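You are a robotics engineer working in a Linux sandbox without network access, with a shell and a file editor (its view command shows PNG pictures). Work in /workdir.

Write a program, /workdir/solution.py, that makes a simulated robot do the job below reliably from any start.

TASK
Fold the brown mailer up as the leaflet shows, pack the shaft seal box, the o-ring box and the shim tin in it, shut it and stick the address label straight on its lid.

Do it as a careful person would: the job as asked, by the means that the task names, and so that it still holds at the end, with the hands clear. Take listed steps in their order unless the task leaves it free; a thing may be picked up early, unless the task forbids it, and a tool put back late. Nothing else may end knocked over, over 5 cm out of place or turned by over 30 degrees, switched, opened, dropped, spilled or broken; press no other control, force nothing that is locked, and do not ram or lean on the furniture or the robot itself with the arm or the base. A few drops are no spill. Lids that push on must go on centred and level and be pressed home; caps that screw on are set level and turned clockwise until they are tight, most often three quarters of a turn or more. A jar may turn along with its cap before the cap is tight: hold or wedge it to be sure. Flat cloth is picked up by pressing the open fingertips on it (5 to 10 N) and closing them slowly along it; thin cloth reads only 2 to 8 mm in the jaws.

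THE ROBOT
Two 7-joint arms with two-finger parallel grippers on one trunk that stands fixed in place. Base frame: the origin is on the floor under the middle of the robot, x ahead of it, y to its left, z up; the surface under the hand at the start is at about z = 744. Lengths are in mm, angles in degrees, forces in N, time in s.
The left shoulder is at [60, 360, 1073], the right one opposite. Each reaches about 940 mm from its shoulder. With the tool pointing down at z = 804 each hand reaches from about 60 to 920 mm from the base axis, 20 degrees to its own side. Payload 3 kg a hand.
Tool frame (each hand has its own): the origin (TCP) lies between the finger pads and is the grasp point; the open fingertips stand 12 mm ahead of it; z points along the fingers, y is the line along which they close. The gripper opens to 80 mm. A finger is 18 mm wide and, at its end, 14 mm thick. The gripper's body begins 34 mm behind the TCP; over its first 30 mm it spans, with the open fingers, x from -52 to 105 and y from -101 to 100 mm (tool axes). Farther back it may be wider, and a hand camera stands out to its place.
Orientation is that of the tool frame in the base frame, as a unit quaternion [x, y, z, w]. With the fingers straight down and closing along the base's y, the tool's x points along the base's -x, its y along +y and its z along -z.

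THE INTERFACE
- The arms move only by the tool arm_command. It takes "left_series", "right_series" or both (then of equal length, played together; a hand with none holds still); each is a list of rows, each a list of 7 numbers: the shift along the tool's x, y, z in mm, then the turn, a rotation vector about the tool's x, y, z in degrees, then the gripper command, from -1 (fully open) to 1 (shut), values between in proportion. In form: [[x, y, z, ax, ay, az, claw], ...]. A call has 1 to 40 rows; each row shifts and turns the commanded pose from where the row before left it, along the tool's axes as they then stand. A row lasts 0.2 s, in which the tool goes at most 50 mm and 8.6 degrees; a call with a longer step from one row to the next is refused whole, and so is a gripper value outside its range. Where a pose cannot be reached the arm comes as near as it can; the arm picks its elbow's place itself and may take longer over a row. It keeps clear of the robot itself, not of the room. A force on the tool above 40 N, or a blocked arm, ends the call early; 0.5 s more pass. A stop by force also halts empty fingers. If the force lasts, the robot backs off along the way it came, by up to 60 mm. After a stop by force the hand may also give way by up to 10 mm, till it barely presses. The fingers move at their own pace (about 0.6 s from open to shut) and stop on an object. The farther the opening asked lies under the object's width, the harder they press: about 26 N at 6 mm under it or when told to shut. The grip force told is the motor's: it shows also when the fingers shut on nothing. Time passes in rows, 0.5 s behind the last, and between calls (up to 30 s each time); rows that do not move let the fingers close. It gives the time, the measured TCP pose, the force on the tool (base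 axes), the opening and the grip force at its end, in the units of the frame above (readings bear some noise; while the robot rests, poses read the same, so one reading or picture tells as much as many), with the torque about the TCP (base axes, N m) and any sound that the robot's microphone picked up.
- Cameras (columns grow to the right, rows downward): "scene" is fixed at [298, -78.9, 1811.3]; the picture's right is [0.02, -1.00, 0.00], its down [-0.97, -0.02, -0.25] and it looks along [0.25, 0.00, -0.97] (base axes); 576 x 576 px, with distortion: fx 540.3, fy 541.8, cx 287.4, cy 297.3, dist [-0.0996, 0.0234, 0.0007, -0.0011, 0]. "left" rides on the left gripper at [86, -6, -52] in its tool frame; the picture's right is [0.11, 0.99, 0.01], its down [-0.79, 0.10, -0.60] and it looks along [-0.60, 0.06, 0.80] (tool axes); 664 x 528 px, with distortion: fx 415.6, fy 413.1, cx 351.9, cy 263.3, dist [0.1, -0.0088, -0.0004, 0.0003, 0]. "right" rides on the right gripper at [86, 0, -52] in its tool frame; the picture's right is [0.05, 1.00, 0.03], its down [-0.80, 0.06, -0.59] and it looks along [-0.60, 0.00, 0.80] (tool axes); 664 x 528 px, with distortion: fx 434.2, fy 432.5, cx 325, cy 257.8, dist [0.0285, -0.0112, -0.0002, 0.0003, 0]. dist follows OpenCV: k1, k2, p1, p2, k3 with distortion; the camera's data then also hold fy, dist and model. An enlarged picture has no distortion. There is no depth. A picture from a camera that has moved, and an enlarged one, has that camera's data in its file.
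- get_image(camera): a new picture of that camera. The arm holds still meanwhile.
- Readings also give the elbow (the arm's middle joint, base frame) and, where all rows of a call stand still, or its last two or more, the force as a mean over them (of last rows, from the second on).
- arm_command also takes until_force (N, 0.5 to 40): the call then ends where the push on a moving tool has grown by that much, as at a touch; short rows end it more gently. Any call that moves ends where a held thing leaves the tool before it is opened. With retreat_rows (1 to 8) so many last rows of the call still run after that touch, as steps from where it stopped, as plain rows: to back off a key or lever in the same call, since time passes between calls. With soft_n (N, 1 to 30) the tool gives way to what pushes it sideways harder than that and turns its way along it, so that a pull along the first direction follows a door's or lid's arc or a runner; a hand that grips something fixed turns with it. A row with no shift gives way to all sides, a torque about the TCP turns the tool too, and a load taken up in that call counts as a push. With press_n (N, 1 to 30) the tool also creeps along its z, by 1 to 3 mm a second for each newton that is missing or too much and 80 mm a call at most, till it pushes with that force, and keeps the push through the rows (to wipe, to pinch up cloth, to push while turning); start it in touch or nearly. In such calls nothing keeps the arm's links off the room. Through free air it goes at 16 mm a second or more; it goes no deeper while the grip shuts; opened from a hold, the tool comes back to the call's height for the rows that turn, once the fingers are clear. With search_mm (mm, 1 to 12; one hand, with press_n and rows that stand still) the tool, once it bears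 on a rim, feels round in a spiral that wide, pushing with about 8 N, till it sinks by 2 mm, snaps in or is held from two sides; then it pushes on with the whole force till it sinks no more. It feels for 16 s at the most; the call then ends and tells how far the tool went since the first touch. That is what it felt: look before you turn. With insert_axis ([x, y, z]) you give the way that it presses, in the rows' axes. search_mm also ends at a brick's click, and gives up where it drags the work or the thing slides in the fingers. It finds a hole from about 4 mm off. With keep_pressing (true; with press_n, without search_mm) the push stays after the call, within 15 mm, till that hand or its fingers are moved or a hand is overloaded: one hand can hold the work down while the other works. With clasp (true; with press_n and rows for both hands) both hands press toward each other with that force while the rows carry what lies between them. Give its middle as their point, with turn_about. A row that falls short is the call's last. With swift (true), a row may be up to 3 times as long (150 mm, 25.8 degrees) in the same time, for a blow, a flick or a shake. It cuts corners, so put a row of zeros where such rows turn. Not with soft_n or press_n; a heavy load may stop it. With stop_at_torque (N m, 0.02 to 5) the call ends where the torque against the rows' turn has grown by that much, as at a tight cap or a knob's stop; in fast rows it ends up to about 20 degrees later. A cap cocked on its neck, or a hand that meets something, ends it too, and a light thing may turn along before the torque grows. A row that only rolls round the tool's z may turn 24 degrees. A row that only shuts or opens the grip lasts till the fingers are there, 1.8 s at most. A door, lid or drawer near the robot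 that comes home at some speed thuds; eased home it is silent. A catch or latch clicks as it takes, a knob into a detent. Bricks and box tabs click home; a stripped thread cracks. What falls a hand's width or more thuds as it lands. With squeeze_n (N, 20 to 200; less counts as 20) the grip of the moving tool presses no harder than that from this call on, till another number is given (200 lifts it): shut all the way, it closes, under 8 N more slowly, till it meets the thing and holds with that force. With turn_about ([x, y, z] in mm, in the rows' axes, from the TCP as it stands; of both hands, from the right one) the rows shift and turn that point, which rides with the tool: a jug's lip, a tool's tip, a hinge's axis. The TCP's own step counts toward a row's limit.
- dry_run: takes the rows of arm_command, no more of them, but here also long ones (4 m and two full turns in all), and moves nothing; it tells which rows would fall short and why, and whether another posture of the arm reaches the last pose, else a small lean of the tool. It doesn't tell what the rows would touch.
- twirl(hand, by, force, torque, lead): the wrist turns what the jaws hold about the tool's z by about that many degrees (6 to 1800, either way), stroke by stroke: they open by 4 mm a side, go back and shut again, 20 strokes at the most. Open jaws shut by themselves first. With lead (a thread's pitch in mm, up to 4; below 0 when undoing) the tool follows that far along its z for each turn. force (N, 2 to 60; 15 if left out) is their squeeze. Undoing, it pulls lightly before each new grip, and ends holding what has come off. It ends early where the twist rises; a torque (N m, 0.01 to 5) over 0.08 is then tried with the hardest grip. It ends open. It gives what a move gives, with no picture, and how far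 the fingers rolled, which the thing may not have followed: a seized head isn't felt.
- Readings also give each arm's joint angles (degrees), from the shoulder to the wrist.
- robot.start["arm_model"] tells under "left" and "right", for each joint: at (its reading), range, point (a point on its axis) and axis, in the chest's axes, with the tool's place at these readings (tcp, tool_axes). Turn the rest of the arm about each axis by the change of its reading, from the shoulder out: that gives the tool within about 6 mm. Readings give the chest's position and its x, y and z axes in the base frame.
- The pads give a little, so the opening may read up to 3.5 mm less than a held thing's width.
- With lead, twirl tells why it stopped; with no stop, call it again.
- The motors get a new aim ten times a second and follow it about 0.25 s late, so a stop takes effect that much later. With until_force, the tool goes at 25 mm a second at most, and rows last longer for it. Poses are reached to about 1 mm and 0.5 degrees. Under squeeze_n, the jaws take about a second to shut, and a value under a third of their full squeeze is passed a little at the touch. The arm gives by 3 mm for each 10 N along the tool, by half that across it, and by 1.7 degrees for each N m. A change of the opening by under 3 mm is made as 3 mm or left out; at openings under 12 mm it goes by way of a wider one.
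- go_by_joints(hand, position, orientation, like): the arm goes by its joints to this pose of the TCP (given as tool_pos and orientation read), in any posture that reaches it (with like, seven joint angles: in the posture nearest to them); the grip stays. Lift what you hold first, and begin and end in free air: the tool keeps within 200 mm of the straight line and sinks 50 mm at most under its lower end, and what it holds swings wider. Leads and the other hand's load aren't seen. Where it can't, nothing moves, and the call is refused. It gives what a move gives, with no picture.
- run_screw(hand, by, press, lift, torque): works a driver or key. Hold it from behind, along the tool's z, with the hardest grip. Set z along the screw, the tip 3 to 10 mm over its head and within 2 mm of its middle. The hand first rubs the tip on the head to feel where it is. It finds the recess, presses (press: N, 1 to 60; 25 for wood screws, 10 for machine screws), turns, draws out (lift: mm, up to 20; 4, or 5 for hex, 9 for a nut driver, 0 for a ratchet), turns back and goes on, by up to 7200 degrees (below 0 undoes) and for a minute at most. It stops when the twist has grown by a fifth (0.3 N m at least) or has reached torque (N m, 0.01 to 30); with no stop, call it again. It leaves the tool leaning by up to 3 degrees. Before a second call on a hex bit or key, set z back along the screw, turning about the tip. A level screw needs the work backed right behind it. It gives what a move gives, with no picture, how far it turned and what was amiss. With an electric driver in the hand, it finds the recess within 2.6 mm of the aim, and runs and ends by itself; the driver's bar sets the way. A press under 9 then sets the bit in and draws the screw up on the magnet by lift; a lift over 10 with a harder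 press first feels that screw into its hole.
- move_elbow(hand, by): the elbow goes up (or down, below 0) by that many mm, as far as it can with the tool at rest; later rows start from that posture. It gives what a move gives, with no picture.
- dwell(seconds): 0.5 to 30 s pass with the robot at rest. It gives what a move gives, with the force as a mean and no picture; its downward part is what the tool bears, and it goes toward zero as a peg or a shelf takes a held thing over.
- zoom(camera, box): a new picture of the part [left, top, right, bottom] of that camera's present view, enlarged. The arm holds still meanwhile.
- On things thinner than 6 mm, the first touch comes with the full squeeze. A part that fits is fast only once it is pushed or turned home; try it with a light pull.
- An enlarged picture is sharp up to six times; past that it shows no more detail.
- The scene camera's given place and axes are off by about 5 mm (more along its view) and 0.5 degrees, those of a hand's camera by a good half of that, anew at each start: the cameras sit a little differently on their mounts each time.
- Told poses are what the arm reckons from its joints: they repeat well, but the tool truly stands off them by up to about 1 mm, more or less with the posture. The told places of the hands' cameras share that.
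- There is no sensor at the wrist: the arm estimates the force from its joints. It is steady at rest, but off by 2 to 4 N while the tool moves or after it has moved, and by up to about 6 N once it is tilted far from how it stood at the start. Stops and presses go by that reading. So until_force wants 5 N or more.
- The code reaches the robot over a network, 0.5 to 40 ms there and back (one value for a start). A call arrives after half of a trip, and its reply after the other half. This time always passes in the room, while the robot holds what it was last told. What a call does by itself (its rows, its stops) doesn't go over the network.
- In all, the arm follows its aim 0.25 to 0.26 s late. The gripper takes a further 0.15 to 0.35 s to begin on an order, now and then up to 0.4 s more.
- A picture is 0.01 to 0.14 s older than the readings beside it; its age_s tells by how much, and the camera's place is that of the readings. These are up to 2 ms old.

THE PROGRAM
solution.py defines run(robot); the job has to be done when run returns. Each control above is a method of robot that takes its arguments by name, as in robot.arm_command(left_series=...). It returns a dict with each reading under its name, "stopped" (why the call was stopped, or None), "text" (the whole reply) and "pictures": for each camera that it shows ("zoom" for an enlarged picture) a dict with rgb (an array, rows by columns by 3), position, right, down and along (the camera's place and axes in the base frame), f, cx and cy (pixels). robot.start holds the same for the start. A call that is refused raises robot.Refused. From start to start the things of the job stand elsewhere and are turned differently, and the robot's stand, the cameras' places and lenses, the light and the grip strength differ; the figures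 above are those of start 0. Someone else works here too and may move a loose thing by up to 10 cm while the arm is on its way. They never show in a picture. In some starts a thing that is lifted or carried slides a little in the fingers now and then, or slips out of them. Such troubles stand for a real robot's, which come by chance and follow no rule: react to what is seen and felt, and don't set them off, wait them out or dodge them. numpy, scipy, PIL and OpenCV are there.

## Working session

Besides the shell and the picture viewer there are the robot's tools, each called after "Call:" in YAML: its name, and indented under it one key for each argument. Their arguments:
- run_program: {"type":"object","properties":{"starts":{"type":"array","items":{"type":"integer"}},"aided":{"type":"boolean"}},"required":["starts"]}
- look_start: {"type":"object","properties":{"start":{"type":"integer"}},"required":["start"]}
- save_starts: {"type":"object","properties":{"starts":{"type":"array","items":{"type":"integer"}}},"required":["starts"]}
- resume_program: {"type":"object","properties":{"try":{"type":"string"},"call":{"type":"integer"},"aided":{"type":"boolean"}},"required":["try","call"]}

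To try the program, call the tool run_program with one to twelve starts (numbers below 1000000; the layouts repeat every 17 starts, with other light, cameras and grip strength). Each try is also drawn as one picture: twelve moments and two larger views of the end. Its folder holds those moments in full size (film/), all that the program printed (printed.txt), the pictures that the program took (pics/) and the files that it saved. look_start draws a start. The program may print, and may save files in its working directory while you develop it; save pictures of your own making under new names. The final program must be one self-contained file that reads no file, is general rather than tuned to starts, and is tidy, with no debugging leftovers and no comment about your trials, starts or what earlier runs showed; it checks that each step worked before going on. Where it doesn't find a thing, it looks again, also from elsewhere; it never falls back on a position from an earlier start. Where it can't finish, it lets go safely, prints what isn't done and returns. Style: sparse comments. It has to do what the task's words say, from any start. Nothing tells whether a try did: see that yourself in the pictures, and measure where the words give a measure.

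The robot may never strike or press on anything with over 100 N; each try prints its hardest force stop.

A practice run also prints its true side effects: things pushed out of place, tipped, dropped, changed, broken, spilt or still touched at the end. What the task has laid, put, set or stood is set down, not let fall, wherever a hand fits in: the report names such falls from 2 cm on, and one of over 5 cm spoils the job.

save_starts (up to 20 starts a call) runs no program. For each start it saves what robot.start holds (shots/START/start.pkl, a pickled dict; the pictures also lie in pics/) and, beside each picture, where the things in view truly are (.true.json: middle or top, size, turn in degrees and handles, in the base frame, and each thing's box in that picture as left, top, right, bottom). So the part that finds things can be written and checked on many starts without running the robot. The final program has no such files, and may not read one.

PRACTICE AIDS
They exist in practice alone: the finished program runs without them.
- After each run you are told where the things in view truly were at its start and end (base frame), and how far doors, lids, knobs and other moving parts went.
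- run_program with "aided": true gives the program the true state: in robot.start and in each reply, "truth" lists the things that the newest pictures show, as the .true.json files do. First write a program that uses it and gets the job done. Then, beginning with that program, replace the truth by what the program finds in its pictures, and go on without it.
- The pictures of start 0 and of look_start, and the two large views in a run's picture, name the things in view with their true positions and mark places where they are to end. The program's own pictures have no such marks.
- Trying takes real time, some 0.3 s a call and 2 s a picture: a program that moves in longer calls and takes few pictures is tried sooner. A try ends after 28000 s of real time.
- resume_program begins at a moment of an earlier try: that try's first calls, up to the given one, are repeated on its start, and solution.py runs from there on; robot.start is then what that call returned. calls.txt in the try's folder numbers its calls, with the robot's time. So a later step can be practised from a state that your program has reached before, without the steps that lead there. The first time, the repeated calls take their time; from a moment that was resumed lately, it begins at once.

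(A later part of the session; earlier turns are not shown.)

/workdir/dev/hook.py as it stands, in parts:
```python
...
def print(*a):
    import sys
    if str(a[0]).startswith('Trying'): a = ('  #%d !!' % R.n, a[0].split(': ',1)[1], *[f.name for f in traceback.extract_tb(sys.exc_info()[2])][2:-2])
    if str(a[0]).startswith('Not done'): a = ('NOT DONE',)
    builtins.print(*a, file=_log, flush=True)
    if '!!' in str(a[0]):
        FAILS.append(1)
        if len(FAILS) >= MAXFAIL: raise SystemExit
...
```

```bash
cd /workdir && grep -n "def feel" -A45 src/b_arms.py; grep -n "def cage_tip" -B3 -A40 src/d_scripts.py; grep -n "def calibrate" -A60 src/e_bench.py
```

```text
229:    def feel(self, tools):
230-        """Presses the fingertips on a surface that they should just touch, and tells how much higher it is."""
231-        self.move({h: [up(T, 10)] for h, T in tools.items()}, mm=30)
232-        self.move({h: [up(T, -5)] for h, T in tools.items()}, mm=0.8, rest=2)
233-        return {h: self.at(h)[2, 3] - T[2, 3] for h, T in tools.items()}
234-
235-    def choose(self, h, ways, gap, body):
236-        """The first way that is in reach and clear of the body, else the least bad."""
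237-        faults = []
238-        for way in ways:
239-            path = [self.aim[h]] + self.split({h: way}, 25, 8)[h]
240-            q, miss, _ = self.chain[h].follow(self.joints(h), path)
241-            room = self.room(h, self.chain[h].balls(q, gap, path), body)
242-            count = 4 * np.arange(len(room))
243-            wanted = np.minimum(25, np.minimum(room[0] + count, room[-1] + count[::-1]) - 5)
244-            slack = self.chain[h].slack(q)
245-            lacks = ((wanted - room).max() / 4, 2 * (wanted.clip(max=2) - room).max(), (miss.max() - 5) / 3,
246-                     min(8, slack[0]) - slack.min())
247-            faults.append(np.linalg.norm(np.clip(lacks, 0, None)))
248-            if faults[-1] == 0:
249-                break
250-        return ways[int(np.argmin(faults))]
251-
252-    def swing_elbow(self, h, T):
253-        """Moves the elbow up or down to where it is best for the nearby pose T."""
254-        chain = self.chain[h]
255-        postures = np.vstack([chain.solve([T], self.joints(h), rounds)[0] for rounds in (4, 8, 45)])
256-        start, first, end = chain.forward(postures)[1][:, 3, 2]
257-        worthwhile = np.abs(postures[2] - postures[0]).max() > min(chain.slack(postures[0]) - 12, 14)
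258-        if worthwhile and (first - start) * (end - start) > 0:
259-            with suppress(self.robot.Refused):
260-                self.note(self.robot.move_elbow(hand=h, by=float(end - start)))
261-
262-    def unwind(self, h, T, body, stretch=0):
263-        """Goes by the joints to the easiest posture at the pose T, if that is a change and safe; tells if it did."""
264-        chain, now = self.chain[h], self.joints(h)
265-        (easy,), (miss,) = chain.solve([T])
266-        if miss > 2 or chain.slack(easy) < 4 or np.abs(easy - now).max() < 25:
267-            return False
268-        # An elbow that is stretched on the way keeps the hand high.
269-        postures = np.array([q - stretch * np.eye(7)[3] for q in (now, easy) if stretch] + [easy])
270-        balls = chain.balls(np.vstack(np.linspace([now, *postures[:-1]], postures, 15, axis=1)), self.gap[h])
271-        room = self.room(h, balls, body).clip(max=(balls[..., 2] - balls[..., 3]).min(1) - self.table)
272-        if room.min() < (0 if stretch else min(20, room[0] - 2)):
273-            return False
274-        for q, tool in zip(postures, [*chain.forward(postures)[0][:-1], T]):
350-    return moments
351-
352-
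353:def cage_tip(corner, camera, play):
354-    """A shut fingertip on the table in an inner corner of the flat blank."""
355-    x, y = corner
356-    normals, offsets = ([(x, 0), (0.34 * x, 0.94)], (77, 243.9)) if y == 2 else ([(x, 0), (0, y)], (143.7, 60.3))
357-    bulk = np.abs(normals @ hand(Z, camera)[:2, :2]) @ (9, 14)
358-    return hand(np.r_[np.linalg.solve(normals, bulk + offsets + play), -1.5], camera)
359-
360-
361-CAGES = [pair[::order] for x in (1, -1) for pair in (((x, -1), (-x, 1)), ((x, -1), (-x, 2))) for order in (1, -1)]
197:    def calibrate(self, wide):
198-        """Feels the table's height and fits each camera's offset on its mount to views of the flat blank."""
199-        centre = apply(self.M, (0, 60, 0))
200-        self.stand_back()
201-        views = [wide] + [self.view(camera, centre) for camera in self.mounts]
202-        for h, s in OUTWARD.items():
203-            for camera, lean, distance in (((-1, 0), -20, 380), ((0, s), -10, 280), ((0.9, 0.44 * s), -15, 340)):
204-                views.append(self.peer(h, centre, camera, lean, distance))
205-            self.travel(h, self.ready(h))
206-
207-        def mounts(x):
208-            return dict(zip(self.mounts, x[4:].reshape(3, 6)))
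209-
210-        def adjust(M, leeway):
211-            x, share, _ = fit(views, brownness, lambda x: mailer_body(level(*x[:4]), {}),
212-                              np.r_[M[:3, 3], yaw_of(M), np.zeros(18)],
213-                              np.r_[20, 20, leeway, 10, np.repeat([6, 0.5, 3, 0.3, 3, 0.3], 3)], (20, 10, 4, 2, 2),
214-                              mounts=mounts)
215-            require(share > 0.8, "the views of the blank do not agree")
216-            self.M, self.mounts = level(*x[:4]), mounts(x)
217-            self.z = self.arms.table = x[2] - 1.5
218-
219-        adjust(self.M, 20)
220-        spot = hand(apply(self.M, (0, 90, 1.5)), (-1, -1))
221-        self.travel("right", up(spot, 50), 0)
222-        rise = self.arms.feel({"right": spot})["right"]
223-        self.arms.go("right", up(spot, 50), mm=10)
224-        self.travel("right", self.ready("right"), 80)
225-        adjust(up(self.M, rise), 0.05)
226-
227-    def tour(self):
228-        """Views of all of the table, each taken only when it is asked for."""
229-        for h, x, y in (("left", -120, 300), ("left", 130, 300), ("left", 20, 0), ("right", -20, -320)):
230-            view = self.peer(h, self.MIDDLE + [x, y, self.z], (-1, OUTWARD[h]), -20, 400)
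231-            self.travel(h, self.ready(h))
232-            yield view
233-        yield self.overview()
234-
235-    def hunt(self, thing, height, views=()):
236-        """Looks for a thing in these views and then in new ones, until it is clearly seen."""
237-        middle, best = self.MIDDLE + (self.z + height) * Z, 0
238-        for view in itertools.chain(views, self.tour()):
239-            best = thing.find([view], middle, self.SPAN, self.screens(), least=max(best, 0.5)) or best
240-            if best > 0.75:
241-                break
242-        require(best, f"the {thing.name} is not found")
243-
244-    # Getting about
245-
246-    def travel(self, h, goal, gap=None, mm=45, tries=3):
247-        """Takes a hand to a pose in free air, round whatever is in the way."""
248-        arms, body = self.arms, self.mailer() + self.part_bodies()
249-        gap = arms.gap[h] if gap is None else gap
250-
251-        def escape():
252-            return (any(arms.unwind(h, T, body) for T in (arms.aim[h], shift(arms.aim[h], 40, 0, 120), self.ready(h)))
253-                    or arms.unwind(h, self.ready(h), body, stretch=45))
254-
255-        if arms.chain[h].slack(arms.joints(h)) < 0:
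256-            escape()
257-        start, ways = arms.aim[h], []
```

```bash
cd /workdir && ls runs | tail -30; sed -n 100,135p runs/106_start510003/calls.txt | cut -c1-220; cat runs/106_start510003/printed.txt
```

```text
104_start4032
104_start4033
104_start4034
104_start4035
105_start220
105_start4036
105_start4037
105_start4038
105_start4039
105_start4040
105_start4041
105_start4042
105_start4043
105_start4044
105_start4045
105_start4046
106_start4047
106_start4048
106_start4049
106_start4050
106_start4051
106_start4052
106_start510001
106_start510003
106_start510004
106_start510005
106_start510008
106_start510015
107_start510003
108_start510003
100 157.2 s get_image
101 159.3 s arm_command
102 160.3 s arm_command
103 161.4 s arm_command
104 163.9 s arm_command
105 166.3 s arm_command
106 167.5 s arm_command
107 169.2 s arm_command
108 170.3 s arm_command
109 174.7 s arm_command
110 175.5 s arm_command
111 177.3 s arm_command
112 178.4 s move_elbow
113 179.8 s arm_command
114 182.8 s arm_command
115 184.0 s move_elbow
116 184.0 s zoom
117 184.0 s get_image
118 184.0 s get_image
119 185.5 s arm_command
120 190.3 s arm_command
121 191.6 s arm_command
122 200.3 s arm_command
123 208.8 s arm_command
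124 209.9 s arm_command
125 210.9 s arm_command
126 211.8 s arm_command
127 214.0 s arm_command
128 216.9 s arm_command
129 216.9 s zoom
130 217.0 s get_image
131 217.0 s get_image
132 217.2 s get_image
133 221.1 s arm_command
134 222.1 s arm_command
135 225.6 s arm_command
Trying to raise the front wall: the shaft seal box slipped out
Trying to raise the front wall: there is no way to slide the blank
Trying to raise the front wall: there is no way to slide the blank
Trying to raise the front wall: there is no way to slide the blank
Not done: raise the front wall; raise the back wall; fold and lock the right side; fold and lock the left side; crease the tuck flap; crease the left wing; crease the right wing; pack the shaft seal box; pack the o-ring box; pack the shim tin; shut the lid; lay the label on the lid; press label and lid down
```

```bash
cd /workdir && sed -n 100,228p src/b_arms.py
```

```text
    def slack(self, q):
        return self.margins(q).min(-1)

    def balls(self, q, gap, tools=None):
        T, P, A = self.forward(q)
        T = T if tools is None else np.asarray(tools)
        z = T[:, :3, 2]
        forearm = A[:, 4] * np.sign((A[:, 4] * (P[:, 4] - P[:, 3])).sum(1, keepdims=True))
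        links = ((P[:, 0] - 200 * Z, P[:, 0], 70, 3), (P[:, 1], P[:, 2], 66, 5), (P[:, 3], P[:, 3], 68, 1),
                 (P[:, 4] - 384 * forearm, P[:, 4], 60, 8), (P[:, 4] - 30 * A[:, 5], P[:, 4] + 30 * A[:, 5], 60, 2),
                 (T[:, :3, 3] - 242 * z, T[:, :3, 3] - 162 * z, 50, 3))
        arm = [np.dstack([np.linspace(a, b, n, axis=1), np.full((len(q), n), r)]) for a, b, r, n in links]
        return np.concatenate([hand_balls(T, gap)] + arm, 1)


class Arms:
    """Moves the hands along poses, clear of each other and of the hard things in `fixtures`."""

    def __init__(self, robot):
        self.robot, self.reading = robot, robot.start
        self.chain = {h: Chain(robot.start, h) for h in HANDS}
        self.aim = {h: self.at(h) for h in HANDS}
        self.gap = {h: min(self.width(h), 80) for h in HANDS}
        self.fixtures = {"stand": (block(330, 1000, -60, 0, 50), pose(self.chain["left"].points[0] * Z - 333 * Z))}
        self.table = 760
        self.heard = ""

    def at(self, h):
        return pose(self.reading[h + "_tool_pos"], Rotation.from_quat(self.reading[h + "_orientation"]).as_matrix())

    def joints(self, h):
        return np.array(self.reading[h + "_joint angles"], float)

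    def width(self, h):
        return self.reading[h + "_grip_width"]

    def balls(self, h):
        return self.chain[h].balls(self.joints(h)[None], self.width(h), [self.at(h)])

    def room(self, h, balls, body):
        return np.minimum(apart(balls, self.balls(OTHER[h])), clearance(balls, [*self.fixtures.values(), *body]))

    def sweep(self, paths):
        """Each arm's balls along the paths, and the room left at each step."""
        balls = {h: self.balls(h) for h in HANDS}
        for h, path in paths.items():
            balls[h] = self.chain[h].balls(self.chain[h].follow(self.joints(h), path)[0], self.gap[h], path)
        room = apart(*balls.values())
        for h in paths:
            room = np.minimum(room, clearance(balls[h], self.fixtures.values()))
        return balls, room

    def split(self, ways, mm, deg):
        """Cuts ways of equal length into rows, the hands keeping time."""
        paths = {h: [self.aim[h]] for h in ways}
        count = len(next(iter(ways.values())))
        for i, (far, wide) in enumerate(zip(np.broadcast_to(mm, count), np.broadcast_to(deg, count))):
            steps = {h: np.concatenate(step(paths[h][-1], ways[h][i])) for h in ways}
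            n = int(1 + max(max(np.linalg.norm(d[:3]) / far, np.linalg.norm(d[3:]) / wide) for d in steps.values()))
            for h, path in paths.items():
                path += [path[-1] @ nudge(steps[h] * (k + 1) / n) for k in range(n)]
        return {h: path[1:] for h, path in paths.items()}

    def move(self, ways, mm=45, deg=8, gap=None, rest=0, **options):
        if gap is not None:
            self.gap.update({h: float(np.clip(gap, 0, 80)) for h in ways})
        paths = self.split(ways, mm, deg)
        balls, room = self.sweep({h: [self.aim[h]] + path for h, path in paths.items()})
        require(room.min() > min(-12, room[0] - 4), "an arm has no room to move")
        low = np.min([(balls[h][..., 2] - balls[h][..., 3]).min(1) for h in paths], 0) - self.table
        tight = (np.minimum(room[1:], room[:-1]) < 35) | (low[1:] < 12)
        paths = self.split(paths, np.where(tight, 16, 49), np.where(tight, 4.1, 8.5))
        paths = {h: path + path[-1:] * rest for h, path in paths.items()}
        intended, stops = dict(self.aim), 0
        while any(paths.values()):
            count = min([self.prepare(h, path[:40]) for h, path in paths.items()])
            done = self.play({h: path[:count] for h, path in paths.items()}, options)
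            intended.update({h: path[done - 1] for h, path in paths.items() if h in ways})
            paths = {h: path[done:] for h, path in paths.items()}
            if self.reading["stopped"]:
                stops += 1
                require(stops < 4 and not re.search("other arm|outside", self.reading["stopped"]), "an arm is blocked")
                if stops > 1 and "robot's body" in self.reading["stopped"]:
                    raise OutOfReach("an arm is too near the robot's body")
                # A stop slackens both hands: creep back to where they were, then go on.
                count = 1 + len(next(iter(paths.values())))
                pace = np.where(np.arange(count) < 3, 2.5, 49)
                paths = self.split({h: [T] + paths[h] if h in ways else [T] * count for h, T in intended.items()},
                                   pace, pace.clip(0, 8.5))

    def prepare(self, h, path):
        """Gets the elbow ready for the path and tells how many of its rows the arm can then follow."""
        _, misses, pauses = self.chain[h].follow(self.joints(h), path)
        if 0 in pauses:
            self.swing_elbow(h, path[0])
        if misses[0] > 25:
            raise OutOfReach("a pose is out of reach")
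        return min([row for row in [*pauses, *np.flatnonzero(misses > 25)] if row] + [len(path)])

    def play(self, paths, options):
        """Sends one call and tells how many of its rows are done."""
        def off(h, T):
            return np.abs(np.concatenate(step(self.at(h), T))).max()

        series = {}
        for h, path in paths.items():
            series[h + "_series"] = [np.r_[np.concatenate(step(A, B)), 1 - self.gap[h] / 40].tolist()
                                     for A, B in zip([self.aim[h]] + path, path)]
        self.note(self.robot.arm_command(**series, **options))
        if self.reading["stopped"]:
            row = re.search(r"row (\d+)", self.reading["stopped"])
            return min(max(1, int(row[1]) - 1), len(path)) if row else len(path)
        short = [h for h, path in paths.items() if h + " hand out of reach" in self.reading["text"]
                 or off(h, path[-1]) > 8 + 0.3 * np.linalg.norm(self.reading[h + "_ft_force"])]
        self.aim.update({h: self.at(h) if h in short else path[-1] for h, path in paths.items()})
        if any(off(h, paths[h][-1]) > 8 for h in short):
            raise OutOfReach("a pose was out of reach")
        return len(path)

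    def note(self, reading):
        self.reading = reading
        self.heard += reading.get("heard") or ""
        if reading["stopped"]:
            self.aim = {h: self.at(h) for h in HANDS}

    def go(self, h, way=None, **how):
        way = self.aim[h] if way is None else way
        self.move({h: np.reshape(way, (-1, 4, 4))}, **how)
```

```bash
cd /workdir && cat > solution.py <<'EOF'
def run(robot):
    s = robot.start
    print(s["text"])
    for c in ("left", "right"):
        robot.get_image(camera=c)
EOF
```

```text
(no output)
```

Call:
resume_program:
  try: "106_start510003"
  call: 120

```text
start 510003: the program ran to its end; ended at 190 s after 2 calls; force stops 0; side effects: none; picture: runs/109_start510003/film.png
truly, at the start (base frame, mm): brown mailer middle [557.0, -10.0, 749.0], turned 43.0 degrees; shaft seal box middle [350.0, 300.0, 757.0], turned 125.0 degrees; brown mailer inside top [555.0, -7.0, 751.0], turned 43.0 degrees; o-ring box middle [479.0, 342.0, 757.0], turned 1.0 degrees; shim tin middle [562.0, 287.0, 757.0], turned 91.0 degrees; address label middle [513.0, -346.0, 823.0], turned -117.0 degrees; brown mailer right lid wing middle [513.0, 194.0, 749.0], turned to 0.0 degrees (shut 90.0, open 0.0); mailer leaflet middle [840.0, -211.0, 881.0], turned -95.0 degrees; brown mailer front wall middle [619.0, -76.0, 749.0], turned to 0.0 degrees (shut 90.0, open 0.0); brown mailer tuck flap middle [378.0, 184.0, 749.0], turned to -0.0 degrees (shut 90.0, open 0.0); brown mailer right back ear middle [582.0, 134.0, 749.0], turned to 0.0 degrees (shut 90.0, open 0.0); brown mailer left front ear middle [533.0, -154.0, 749.0], turned to -0.0 degrees (shut 90.0, open 0.0); brown mailer lid middle [436.0,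 122.0, 749.0], turned to -0.0 degrees (shut 90.0, open 0.0); label feeder middle [549.0, -364.0, 785.0], turned -117.0 degrees; brown mailer right front ear middle [703.0, 3.0, 749.0], turned to -0.0 degrees (shut 90.0, open 0.0); brown mailer left outer wall middle [466.0, -95.0, 749.0], turned to -0.0 degrees (shut 90.0, open 0.0)
truly, at the end (base frame, mm): brown mailer middle [557.0, -10.0, 749.0], turned 43.0 degrees; shaft seal box middle [419.0, 499.0, 757.0], turned 124.0 degrees; brown mailer inside top [555.0, -7.0, 751.0], turned 43.0 degrees; o-ring box middle [721.0, 560.0, 757.0], turned 1.0 degrees; shim tin middle [619.0, 521.0, 757.0], turned 91.0 degrees; address label middle [513.0, -346.0, 823.0], turned -117.0 degrees; brown mailer left front ear middle [533.0, -154.0, 749.0], turned to -0.0 degrees (shut 90.0, open 0.0); brown mailer right lid wing middle [513.0, 194.0, 749.0], turned to 0.0 degrees (shut 90.0, open 0.0); brown mailer left wall top middle [440.0, -119.0, 749.0], turned to -0.0 degrees (shut 90.0, open 0.0); brown mailer left inner wall middle [415.0, -142.0, 749.0], turned to -0.0 degrees (shut 90.0, open 0.0); brown mailer left outer wall middle [466.0, -95.0, 749.0], turned to 0.0 degrees (shut 90.0, open 0.0); brown mailer tuck flap middle [378.0, 184.0, 749.0], turned to -0.0 degrees (shut 90.0, open 0.0); brown mailer lid middle [436.0, 122.0, 749.0], turned to 0.0 degrees (shut 90.0, open 0.0); brown mailer right back ear middle [582.0, 134.0, 749.0], turned to 0.0 degrees (shut 90.0, open 0.0); brown mailer front wall middle [619.0, -76.0, 749.0], turned to -0.0 degrees (shut 90.0, open 0.0); brown mailer left back ear middle [412.0, -23.0, 749.0], turned to 0.0 degrees (shut 90.0, open 0.0)
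truly, parts that move: brown mailer right lid wing turns from 90 (shut) to 0 (open) degrees: 0 at the start, 0 to 0 on the way, 0 at the end; brown mailer front wall turns from 90 (shut) to 0 (open) degrees: 0 at the start, 0 to 0 on the way, -0 at the end; brown mailer tuck flap turns from 90 (shut) to 0 (open) degrees: -0 at the start, -0 to -0 on the way, -0 at the end; brown mailer right back ear turns from 90 (shut) to 0 (open) degrees: 0 at the start, 0 to 0 on the way, 0 at the end; brown mailer left front ear turns from 90 (shut) to 0 (open) degrees: -0 at the start, -0 to -0 on the way, -0 at the end; brown mailer lid turns from 90 (shut) to 0 (open) degrees: -0 at the start, -0 to -0 on the way, 0 at the end; brown mailer right front ear turns from 90 (shut) to 0 (open) degrees: -0 at the start, -0 to -0 on the way, -0 at the end; brown mailer left outer wall turns from 90 (shut) to 0 (open) degrees: -0 at the start, -0 to -0 on the way, 0 at the end
time: 190.3
left_tool_pos: [460.8, 239.7, 760.3]
left_orientation: [0.15, 0.989, 0.0, 0.0]
left_ft_force: [-1.3, 1.4, 13.8]
left_mean force: [-1.32, 1.41, 13.63]
left_wrist_torque: [0.26, 0.02, 0.03]
left_grip_width: 0.0
left_gripper_force: 19.1
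left_joint angles: [-56.4, 49.2, 59.5, 142.2, -81.5, 41.2, 53.0]
left_elbow: [267.0, 542.9, 1248.1]
right_tool_pos: [490.1, -183.8, 760.4]
right_orientation: [0.989, -0.15, 0.0, 0.0]
right_ft_force: [-2.7, -2.9, 14.2]
right_mean force: [-2.76, -2.84, 14.24]
right_wrist_torque: [-0.06, 0.08, 0.07]
right_grip_width: 0.0
right_gripper_force: 19.0
right_joint angles: [-45.9, 52.5, 58.8, 134.5, -77.9, 43.9, -90.3]
right_elbow: [302.9, -509.9, 1230.9]
left joints allow a turn about the tool's z of: [260.0, -170.0]
right joints allow a turn about the tool's z of: [310.0, -120.0]
chest position: [-0.6, 0.0, 1072.8]
chest axes: [[1.0, 0.0, 0.0005], [0.0, 1.0, 0.0], [-0.0005, 0.0, 1.0]]
```

```bash
cd /workdir && ls runs/109_start510003/pics runs/108_start510003/pics; python3 - <<'EOF'
from PIL import Image
import glob
fs = sorted(glob.glob('runs/109_start510003/pics/*.png'))[-2:] + sorted(glob.glob('runs/108_start510003/pics/*.png'))[-2:]
print(fs)
ims=[Image.open(f).convert('RGB') for f in fs]
W=Image.new('RGB',(664*2,528*2))
for i,im in enumerate(ims): W.paste(im.resize((664,528)),((i%2)*664,(i//2)*528))
W.save('tmp/a.png')
EOF
```

```text
runs/108_start510003/pics:
151_left.json
151_left.png
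152_right.json
152_right.png
154_scene.json
154_scene.png

runs/109_start510003/pics:
149_left.json
149_left.png
150_right.json
150_right.png
['runs/109_start510003/pics/149_left.png', 'runs/109_start510003/pics/150_right.png', 'runs/108_start510003/pics/152_right.png', 'runs/108_start510003/pics/154_scene.png']
```

View /workdir/tmp/a.png

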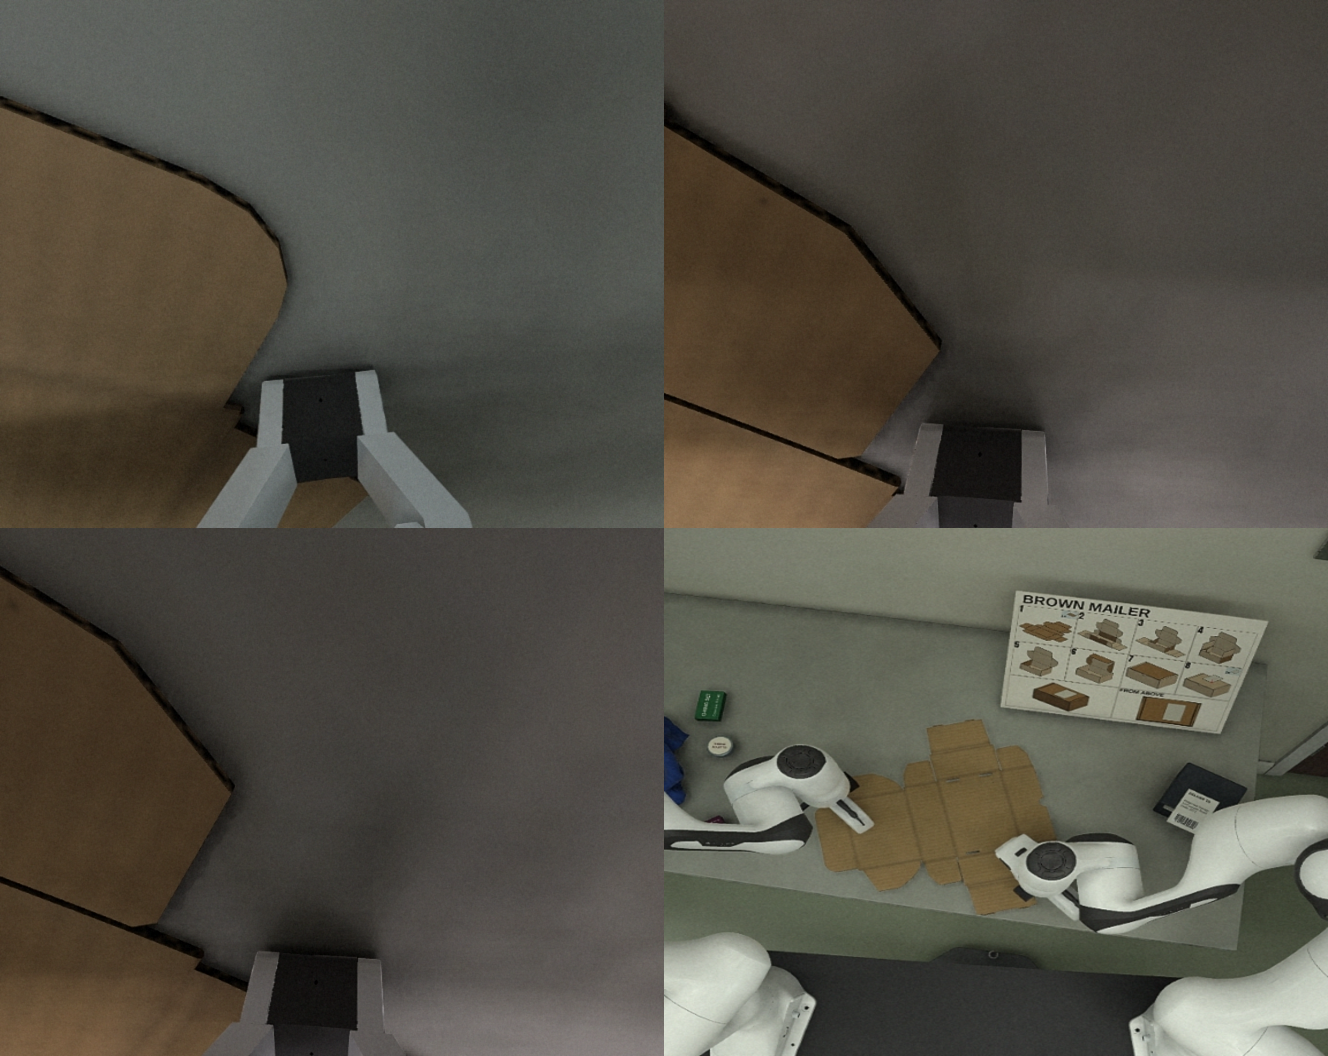

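View /workdir/runs/108_start510003/pics/151_left.png

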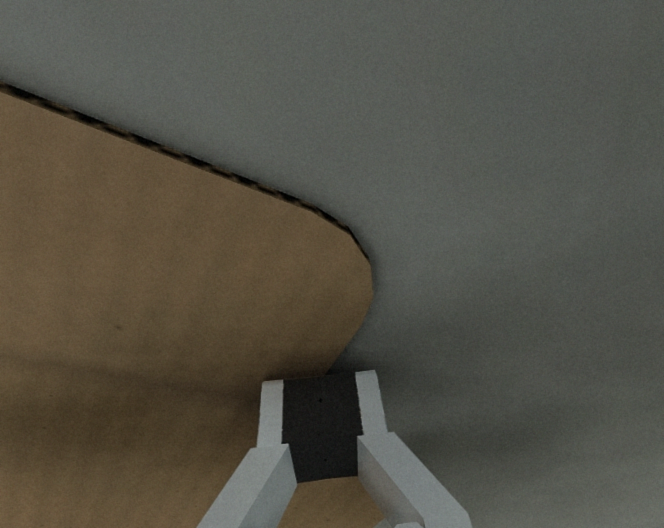

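```bash
cd /workdir && cp tmp/final_106.py solution.py && grep -n "def strain" -A32 src/b_arms.py; grep -n "def route" -A42 src/e_bench.py; grep -n "class Bench" -A30 src/e_bench.py; grep -n "feel" dev/*.py src/*.py
```

```text
284:    def strain(self, tools, gaps):
285-        """How awkward each set of hand poses is (0 is easy, 20 is hardly possible), and the arms' balls."""
286-        cost, balls = 0, {}
287-        for h, poses in tools.items():
288-            q, miss = self.chain[h].solve(poses, rounds=30)
289-            balls[h] = self.chain[h].balls(q, gaps[h], poses)
290-            cost += ((20 - self.chain[h].slack(q)).clip(0) / 3) ** 2 + 10 * (miss - 1).clip(0, 10)
291-            room = clearance(balls[h], self.fixtures.values())
292-            cost += ((30 - room).clip(0) / 6) ** 2 + 4 * (4 - room).clip(0)
293-            cost += ((75 - apart(balls[h], self.chain[OTHER[h]].shoulder)).clip(0) / 6) ** 2
294-        if len(balls) > 1:
295-            cost += ((20 - apart(*balls.values())).clip(0) / 6) ** 2
296-        return cost, np.concatenate(list(balls.values()), 1)
310:    def route(self, goal):
311-        """Poses along which the mailer slides to the goal, clear of the fixtures and on the table."""
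312-        middle = pose(50 * Y)
313-        a, b = (self.M @ middle)[:3, 3], (goal @ middle)[:3, 3]
314-        turn = wrap(yaw_of(goal) - yaw_of(self.M))
315-        best = (np.inf, None)
316-        for bulge in [(x, y, 0) for x in range(-90, 91, 30) for y in range(-60, 151, 30)]:
317-            length = np.linalg.norm(b - a) + 2 * np.linalg.norm(bulge)
318-            if 0.03 * length > best[0]:
319-                continue
320-            frames = [level(*(a + t * (b - a) + np.sin(np.pi * t) * np.array(bulge)),
321-                            yaw_of(self.M) + turn * t * t * (3 - 2 * t)) @ inv(middle)
322-                      for t in np.linspace(0, 1, 4 + int(length / 25 + abs(turn) / 6))]
323-            room = clearance(self.footprint(frames), self.arms.fixtures.values())
324-            wanted = np.minimum(min(35, room[-1]), room[0] + 4 * np.arange(len(room)))
325-            brink = 95 - self.depth([apply(M, 50 * Y) for M in frames]).min()
326-            cost = max(0, (wanted - room).max()) + max(0, brink) + 0.03 * length
327-            if cost < best[0]:
328-                best = (cost, frames)
329-        return np.array(best[1])
330-
331-    # Handling the parts
332-
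333-    def above(self, T, rise):
334-        """Raises a pose of the left hand. Near its shoulder the hand also leans out, to spare the elbow."""
335-        out = (apply(T, -200 * Z) - self.arms.chain["left"].points[0]) * [1, 1, 0]
336-        lean = np.clip((375 - np.linalg.norm(out)) / 3.3, 0, min(rise / 2.5, 20))
337-        return up(hinge(T[:3, 3], np.cross(Z, out), lean) @ T, rise)
338-
339-    def grasp(self, part, leans):
340-        """The easiest grip on a part: its cost, the hand's pose, the part's width and the opening."""
341-        turns = {180: (0, 180), 90: (0, 90, 180, 270), 0: range(0, 360, 20)}[part.period]
342-        options = []
343-        choices = [(turn, lean) for turn in turns for lean in leans]
344-        tools = np.array([part.T @ hand((part.size[2] - 8) * Z, cs(turn), np.multiply(lean, cs(turn)))
345-                          for turn, lean in choices])
346-        strains = sum(self.arms.strain({"left": poses}, {"left": 80})[0]
347-                      for poses in (tools, [self.above(T, 80) for T in tools]))
348-        for (turn, lean), T, strain in zip(choices, tools, strains):
349-            width = part.size[0 if part.period and turn % 180 else 1]
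350-            awkward = strain + abs(lean) - T[:3, 0] @ [-1.5, 1, 0]
351-            for play in (16, 9):
352-                room = clearance(hand_balls(T[None], width + play), self.mailer() + self.part_bodies(part))[0]
43:class Bench:
44-    """What is known of the work place, and the ways to look at it and to get about in it."""
45-
46-    MIDDLE, SPAN = np.array([580.0, 50, 0]), (420, 650)
47-
48-    def __init__(self, robot):
49-        self.robot, self.arms = robot, Arms(robot)
50-        self.mounts = {camera: np.zeros(6) for camera in ("scene", *HANDS)}
51-        self.white = {}
52-        self.scene = View("scene", robot.start["pictures"]["scene"], np.zeros(6), np.zeros((0, 4)))
53-        self.z, self.M, self.table = 744.0, None, None
54-        self.folds = {name: 0.0 for name in list(PANELS)[1:]}
55-        self.doubtful = {}  # the ranges of folds that may be far from where they were last seen
56-        self.parts = [Thing("shaft seal box", purpleness, (51, 51, 18), (3, 3, 0.7), 90),
57-                      Thing("o-ring box", greenness, (69, 45, 17), (4, 3, 0.7), 180),
58-                      Thing("shim tin", tinness, (47, 47, 17), (3, 3, 0.7), 0)]
59-        self.loose, self.carried = list(self.parts), None
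60-        self.label = Thing("address label", paleness, (60, 85, 0.2), (0.7, 0.7, 0.001), 180)
61-
62-    def mailer(self):
63-        return [] if self.M is None else mailer_body(self.M, self.folds)
64-
65-    def part_bodies(self, but=None):
66-        return [slab for part in self.loose if part.T is not None and part is not but for slab in part.body()]
67-
68-    def screens(self):
69-        return self.mailer() + [self.arms.fixtures["leaflet"]]
70-
71-    def depth(self, points):
72-        return apply(inv(self.table), points)[..., 0]
73-
dev/e10.py:16:    dz=feel(A,'right',lift(0,68,4))+0.3; print(dz); tell(A,'felt',M)
dev/e11.py:11:    dz=feel(A,'right',lift(0,68,4))+0.3; print(dz); tell(A,'felt',M)
dev/e12.py:11:    dz=feel(A,'right',back(0,7,3))+0.3; print(dz); tell(A,'felt',M)
dev/f1.py:16:    dz=feel(A,w,up(back(0,7),-1))-1+0.4
dev/hook.py:107:@wrap_method(Arms, 'feel')
dev/hook.py:109:    r = old(a, tools); m = R.truth.get('brown mailer'); print('  #%d feel' % R.n, *['%.1f' % v for v in r.values()], 'z%.1f/%s' % (B.z, m and m['centre'][2]-1.5)); return r
dev/kin.py:44:    r.move_elbow=me; A.feel=lambda t:(A.move({h:[T] for h,T in t.items()}),dict.fromkeys(t,0))[1]
dev/lib1.py:7:def feel(A,h,T,depth=3.5):
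dev/lib1.py:14:    dz=feel(A,h,T,d)
src/b_arms.py:229:    def feel(self, tools):
src/e_bench.py:222:        rise = self.arms.feel({"right": spot})["right"]
src/f_job.py:38:    felt = arms.feel({h: T[0] for h, T in at(bench.M, 7, 0).items()})
```

```bash
cd /workdir && cmp solution.py tmp/final_106.py && sed -n 1,90p dev/kin.py | cut -c1-220; cat dev/kall.sh; ls -t dev/*.py tmp/*.py | head -8
```

```text
exec(open('/workdir/dev/fake.py').read())
import traceback; V=os.environ.get('V'); exec(os.environ.get('PRE',''))
def I(v): return '('+','.join('%d'%round(x) for x in v)+')'
def raw(c,q,p):
    o=[]
    for T in p: (q,),(m,)=c.solve([T],q,3); o.append((q,m))
    return map(np.array,zip(*o))
def sim(i,last=99):
    b=bench_of(i%17,i//17); r=b.robot; A=b.arms; rd=dict(r.start); out=[]; st=dict(slack=99,room=99,rows=0,miss=0,m2=0); hold_w=[3]
    def put(h,q):
        T=A.chain[h].forward(q[None])[0][0]; rd[h+'_joint angles']=q; rd[h+'_tool_pos']=T[:3,3]; rd[h+'_orientation']=Rotation.from_matrix(T[:3,:3]).as_quat()
    def cmd(**k):
        rd.update(stopped=None,text='',heard='click')
        paths={}
        for h in HANDS:
            if h+'_series' in k:
                T=A.aim[h]; p=[]
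                for row in k[h+'_series']: T=T@nudge(np.array(row[:6])); p.append(T)
                paths[h]=p
        pass
        for h,p in paths.items():
            q,m=raw(A.chain[h],A.joints(h),p); put(h,q[-1]); sl=A.chain[h].slack(q); j=sl.argmin(); L=inv(b.M)@p[j]
            if sl[j]<st['slack']: st['slack']=sl[j]; st['sw']='%s%s%s z%s q%s M%s'%(h[0],'T'*('travel' in [f.name for f in traceback.extract_stack()]),I(L[:3,3]),I(10*L[:2,2]),I(q[j]),P(b.M))
            st['miss']=max(st['miss'],m.max())
            T2=A.chain[h].forward(q)[0]; m=np.array([np.linalg.norm(np.concatenate(step(a,c))*[1,1,1,5,5,5]) for a,c in zip(T2,p)])
            if m.max()>st['m2']:
                j=m.argmax(); st['m2']=m.max(); L=inv(b.M)@p[j]; fr=[f.name for f in traceback.extract_stack()]
                st['what']='%s%s %s cam%s z%s q%s'%(h[0],'T' if 'travel' in fr else '',I(L[:3,3]),I(10*L[:2,0]),I(10*L[:2,2]),I(q[j]))
            rd[h+'_grip_width']=max(A.gap[h],hold_w[0] if h=='left' else 3)
        st['rows']+=len(p)+2.5
        return dict(rd)
    def gbj(hand,position,orientation,like): put(hand,np.array(like)); out.append('J'); return dict(rd)
    def me(hand,by):
        c=A.chain[hand]; q=A.joints(hand); T,Pp,Ax=c.forward(q[None]); T=T[0]; goal=Pp[0,3,2]+by; st['el']=st.get('el',0)+1
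        for k in range(60):
            Tq,Pp,Ax=c.forward(q[None]); n=np.linalg.svd(np.dstack([np.cross(Ax,Tq[:,None,:3,3]-Pp)/300,Ax])[0].T)[2][-1]
            qs=np.array([q,q+4*n,q-4*n]); j=np.abs(c.forward(qs)[1][:,3,2]-goal).argmin()
            if j==0 or (qs[j]>c.high).any() or (qs[j]<c.low).any(): break
            q=c.solve([T],qs[j],3)[0][0]
        if V=='e': out.append('\n e%s %.0f %s->%s'%(hand[0],by,I(A.joints(hand)),I(q)))
        put(hand,q); return dict(rd)
    rng=np.random.default_rng(i)
    def look(*a): b.M=b.M@level(*rng.normal(0,1.5,2),0,rng.normal(0,.5)); b.folds['front']+=rng.normal(0,1)*(60<b.folds['front']<80)
    r.move_elbow=me; A.feel=lambda t:(A.move({h:[T] for h,T in t.items()}),dict.fromkeys(t,0))[1]
    r.arm_command=cmd; r.go_by_joints=gbj; b.look=look; b.view=lambda *a:None
    def find(t,views,around,span,behind=(),lift=.3):
        if lift>=1 and np.linalg.norm(around[:2]-b.M[:2,3])<40: t.T=pose(around,b.M[:3,:3])
        return True
    Thing.find=find; globals()['fit']=lambda *a,**k:(np.zeros(len(a[3])),1,99)
    og=b.grasp
    def grasp(p,l): o=og(p,l); hold_w[0]=o[2]; return o
    b.grasp=grasp; osd=b.release
    def sd(*a): osd(*a); hold_w[0]=3; out.append('a')
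    omr=b.make_room
    def mr(balls,margin):
        omr(balls,margin); c=min([clearance(balls.reshape(1,-1,4),p.body())[0] for p in b.loose]+[99])
        if c<margin: out.append(' LEFT%.0f '%c)
    b.make_room=mr; opk=b.pick
    def pk(p,*a):
        o=opk(p,*a)
        if not o: out.append('HEM')
        return o
    b.pick=pk
    b.release=sd; orr=b.route
    def route(g): return orr(g)
    obp=b.best_place
    def bp(*a):
        o=obp(*a)
        if o[1]>25 or V: out.append(' c%.0f%s'%(o[1],P(o[0])))
        return o
    b.best_place=bp; osw=A.sweep
    def sw(paths):
        balls,room=osw(paths); j=room.argmin()
        if room[j]<st['room']:
            st['room']=room[j]; who='arms'
            for h in paths:
                for k,f in A.fixtures.items():
                    if clearance(balls[h][j:j+1],[f])[0]<=room[j]+1e-6: who=k+str(int(np.argmin(f[0].distance(apply(inv(f[1]),balls[h][j,:,:3]))-balls[h][j,:,3])))
            st['who']=who+('T' if 'travel' in [f.name for f in traceback.extract_stack()] else '')+''.join(h[0]+I((inv(b.M)@(paths[h][j] if h in paths else A.aim[h]))[:3,3]) for h in HANDS)
        return balls,room
    A.sweep=sw; och=A.choose
    def ch(h,ways,gap,body):
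        way=och(h,ways,gap,body); path=[A.aim[h]]+A.split({h:way},12,4)[h]; q=A.chain[h].follow(A.joints(h),path)[0]; balls=A.chain[h].balls(q,gap,path)
        room=clearance(balls,body); j=room.argmin()
        if room[j]<min(0,room[0]-4,room[-1]-4) or room[j]<-6:
            k=int(np.argmin([clearance(balls[j:j+1],[f])[0] for f in body])); f=body[k]
            out.append('\n    HIT%.0f(%.0f,%.0f) %s b%d %s%s>%s'%(room[j],room[0],room[-1],(list(PANELS)+['part']*3)[k],np.argmin(f[0].distance(apply(inv(f[1]),balls[j,:,:3]))-balls[j,:,3]),h[0],I((inv(b.M)@path[0])[:3,3
        return way
    A.choose=ch
    b.route=route; b.overview(); b.stand_back()
#!/bin/bash
# kall.sh FROM TO [LAST]
cd /workdir; export OMP_NUM_THREADS=1
python3 dev/kin.py "range($1,$2,2)" $3 > tmp/k1.txt 2>&1 &
python3 dev/kin.py "range($1+1,$2,2)" $3 > tmp/k2.txt 2>&1; wait; cat tmp/k1.txt tmp/k2.txt | cut -c1-250
tmp/all.py
tmp/s4.py
tmp/st.py
tmp/cg.py
tmp/s3.py
tmp/final_106.py
tmp/sv2.py
tmp/sv.py
```

```bash
cd /workdir && cat tmp/cg.py | cut -c1-220; sed -n 90,130p dev/kin.py | cut -c1-220; grep -n "def make_room" -A32 src/e_bench.py
```

```text
exec(open('/workdir/dev/fake.py').read())
b=bench_of(3,1); A=b.arms
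for x in (349,330,310):
    M=level(x,-17,b.z+1.5,-80); print(x)
    for h in HANDS:
        for corner in ((1,-1),(-1,-1)):
            o=[]
            for lean in (0,15,30):
                T=np.array([M@cage_tip(corner,cs(a),2) for a in range(0,360,30)])
                T=np.array([hinge(t[:3,3],Y,lean)@t for t in T])
                c=A.strain({h:T},{h:0})[0]; o.append('lean%d %.0f@%d'%(lean,c.min(),30*c.argmin()))
            print('  ',h,corner,*o)
    b.route=route; b.overview(); b.stand_back()
    def survey(b):
        for h,s in OUTWARD.items():
            for a in (((-1, 0), -20, 380), ((0, s), -10, 280), ((0.9, 0.44 * s), -15, 340)): b.peer(h,apply(b.M,(0,60,0)),*a)
            b.travel(h,b.ready(h))
        b.travel('right',hand(apply(b.M,(0,90,51.5)),(-1,-1)),0); b.stand_back(); b.peer("left", (590, 490, b.z), (-0.7, 0.7), -25, 480); b.stand_back()
    Bench.survey=survey
    for k,(name,act,*d) in list(enumerate(plan(b)))[:last+1]:
        st.update(slack=99,room=99,miss=0,m2=0); out.append(f'.{k}')
        try: act(b,*d)
        except Trouble as e:
            out.append('FAIL %s %s'%(e,[(f.name,f.lineno) for f in traceback.extract_tb(e.__traceback__)][1:-2])+st['who']); break
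        if st['m2']>4: out.append('\n    miss%.0f %s'%(st['m2'],st['what']))
        elif st['slack']<4: out.append('\n    sl %s'%st['sw'])
        if st['room']<5: out.append(' r%.0f %s '%(st['room'],st['who']))
    print(i,'t%.0f e%d'%(st['rows']/5,st.get('el',0)),''.join(out),flush=True)
if __name__=='__main__':
    for i in eval(sys.argv[1]): sim(i,int(sys.argv[2]) if len(sys.argv)>2 else 99)
402:    def make_room(self, balls, margin):
403-        """Moves the parts that lie near the balls to free spots on the left."""
404-        balls = balls.reshape(1, -1, 4)
405-        unmoved, leans = list(self.loose), (0, 14, -14)
406-        while blocking := [part for part in unmoved if clearance(balls, part.body())[0] < margin]:
407-            part = min(blocking, key=lambda part: self.grasp(part, leans)[0])
408-            unmoved.remove(part)
409-            if self.pick(part, leans):
410-                self.set_down(self.free_spot(part, balls[0], margin))
411-
412-    def free_spot(self, part, balls, margin):
413-        spots = np.array([(x, y, self.z) for x in range(320, 800, 20) for y in range(200, 600, 20)])
414-        spots = spots[self.depth(spots) > 75]
415-        rings = np.vstack([np.c_[r * np.transpose(cs(np.arange(0, 360, 20))), np.zeros(18)] for r in (35, 70)])
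416-        patch = spots[:, None] + rings
417-        known = [(Slab([(-60, -60), (60, -60), (60, 60), (-60, 60)], 0, 30, 50), T) for T in self.first_places]
418-        free = np.zeros(patch.shape[:2], bool)
419-        for view in self.bare:
420-            tint = np.log(view.sample(view.rgb, patch))
421-            plain = (np.abs(tint[..., 1]) < 0.5) & (tint[..., 2] - tint[..., 0] < 0.15)
422-            free |= view.sees(patch) & (plain | view.covered(known, patch, True))
423-        cost = 150.0 * (~free).sum(1)
424-        around = np.c_[spots + 9 * Z, np.full(len(spots), 45)][:, None]
425-        room = apart(around, balls[None, balls[:, 2] - balls[:, 3] < self.z + 20 + margin])
426-        cost += 20 * (margin + 5 - room).clip(0) - np.minimum(room, 140) - 0.3 * spots[:, 1]
427-        cost += 20 * (32 - clearance(around, self.part_bodies(part) + list(self.arms.fixtures.values()))).clip(0)
428-        cost += 0.3 * np.linalg.norm(spots - part.T[:3, 3], axis=1)
429-        carrying = [[pose(t * (spot - part.T[:3, 3])) @ self.arms.aim["left"] for spot in spots] for t in (0.5, 1)]
430-        for tools in (*carrying, [hand(spot + 50 * Z, (-1, 1)) for spot in spots]):
431-            cost += 10 * self.arms.strain({"left": tools}, {"left": 80})[0]
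432-        return pose(spots[cost.argmin()], part.T[:3, :3])
433-
434-    def clear_for(self, route, moments, margin=20):
```

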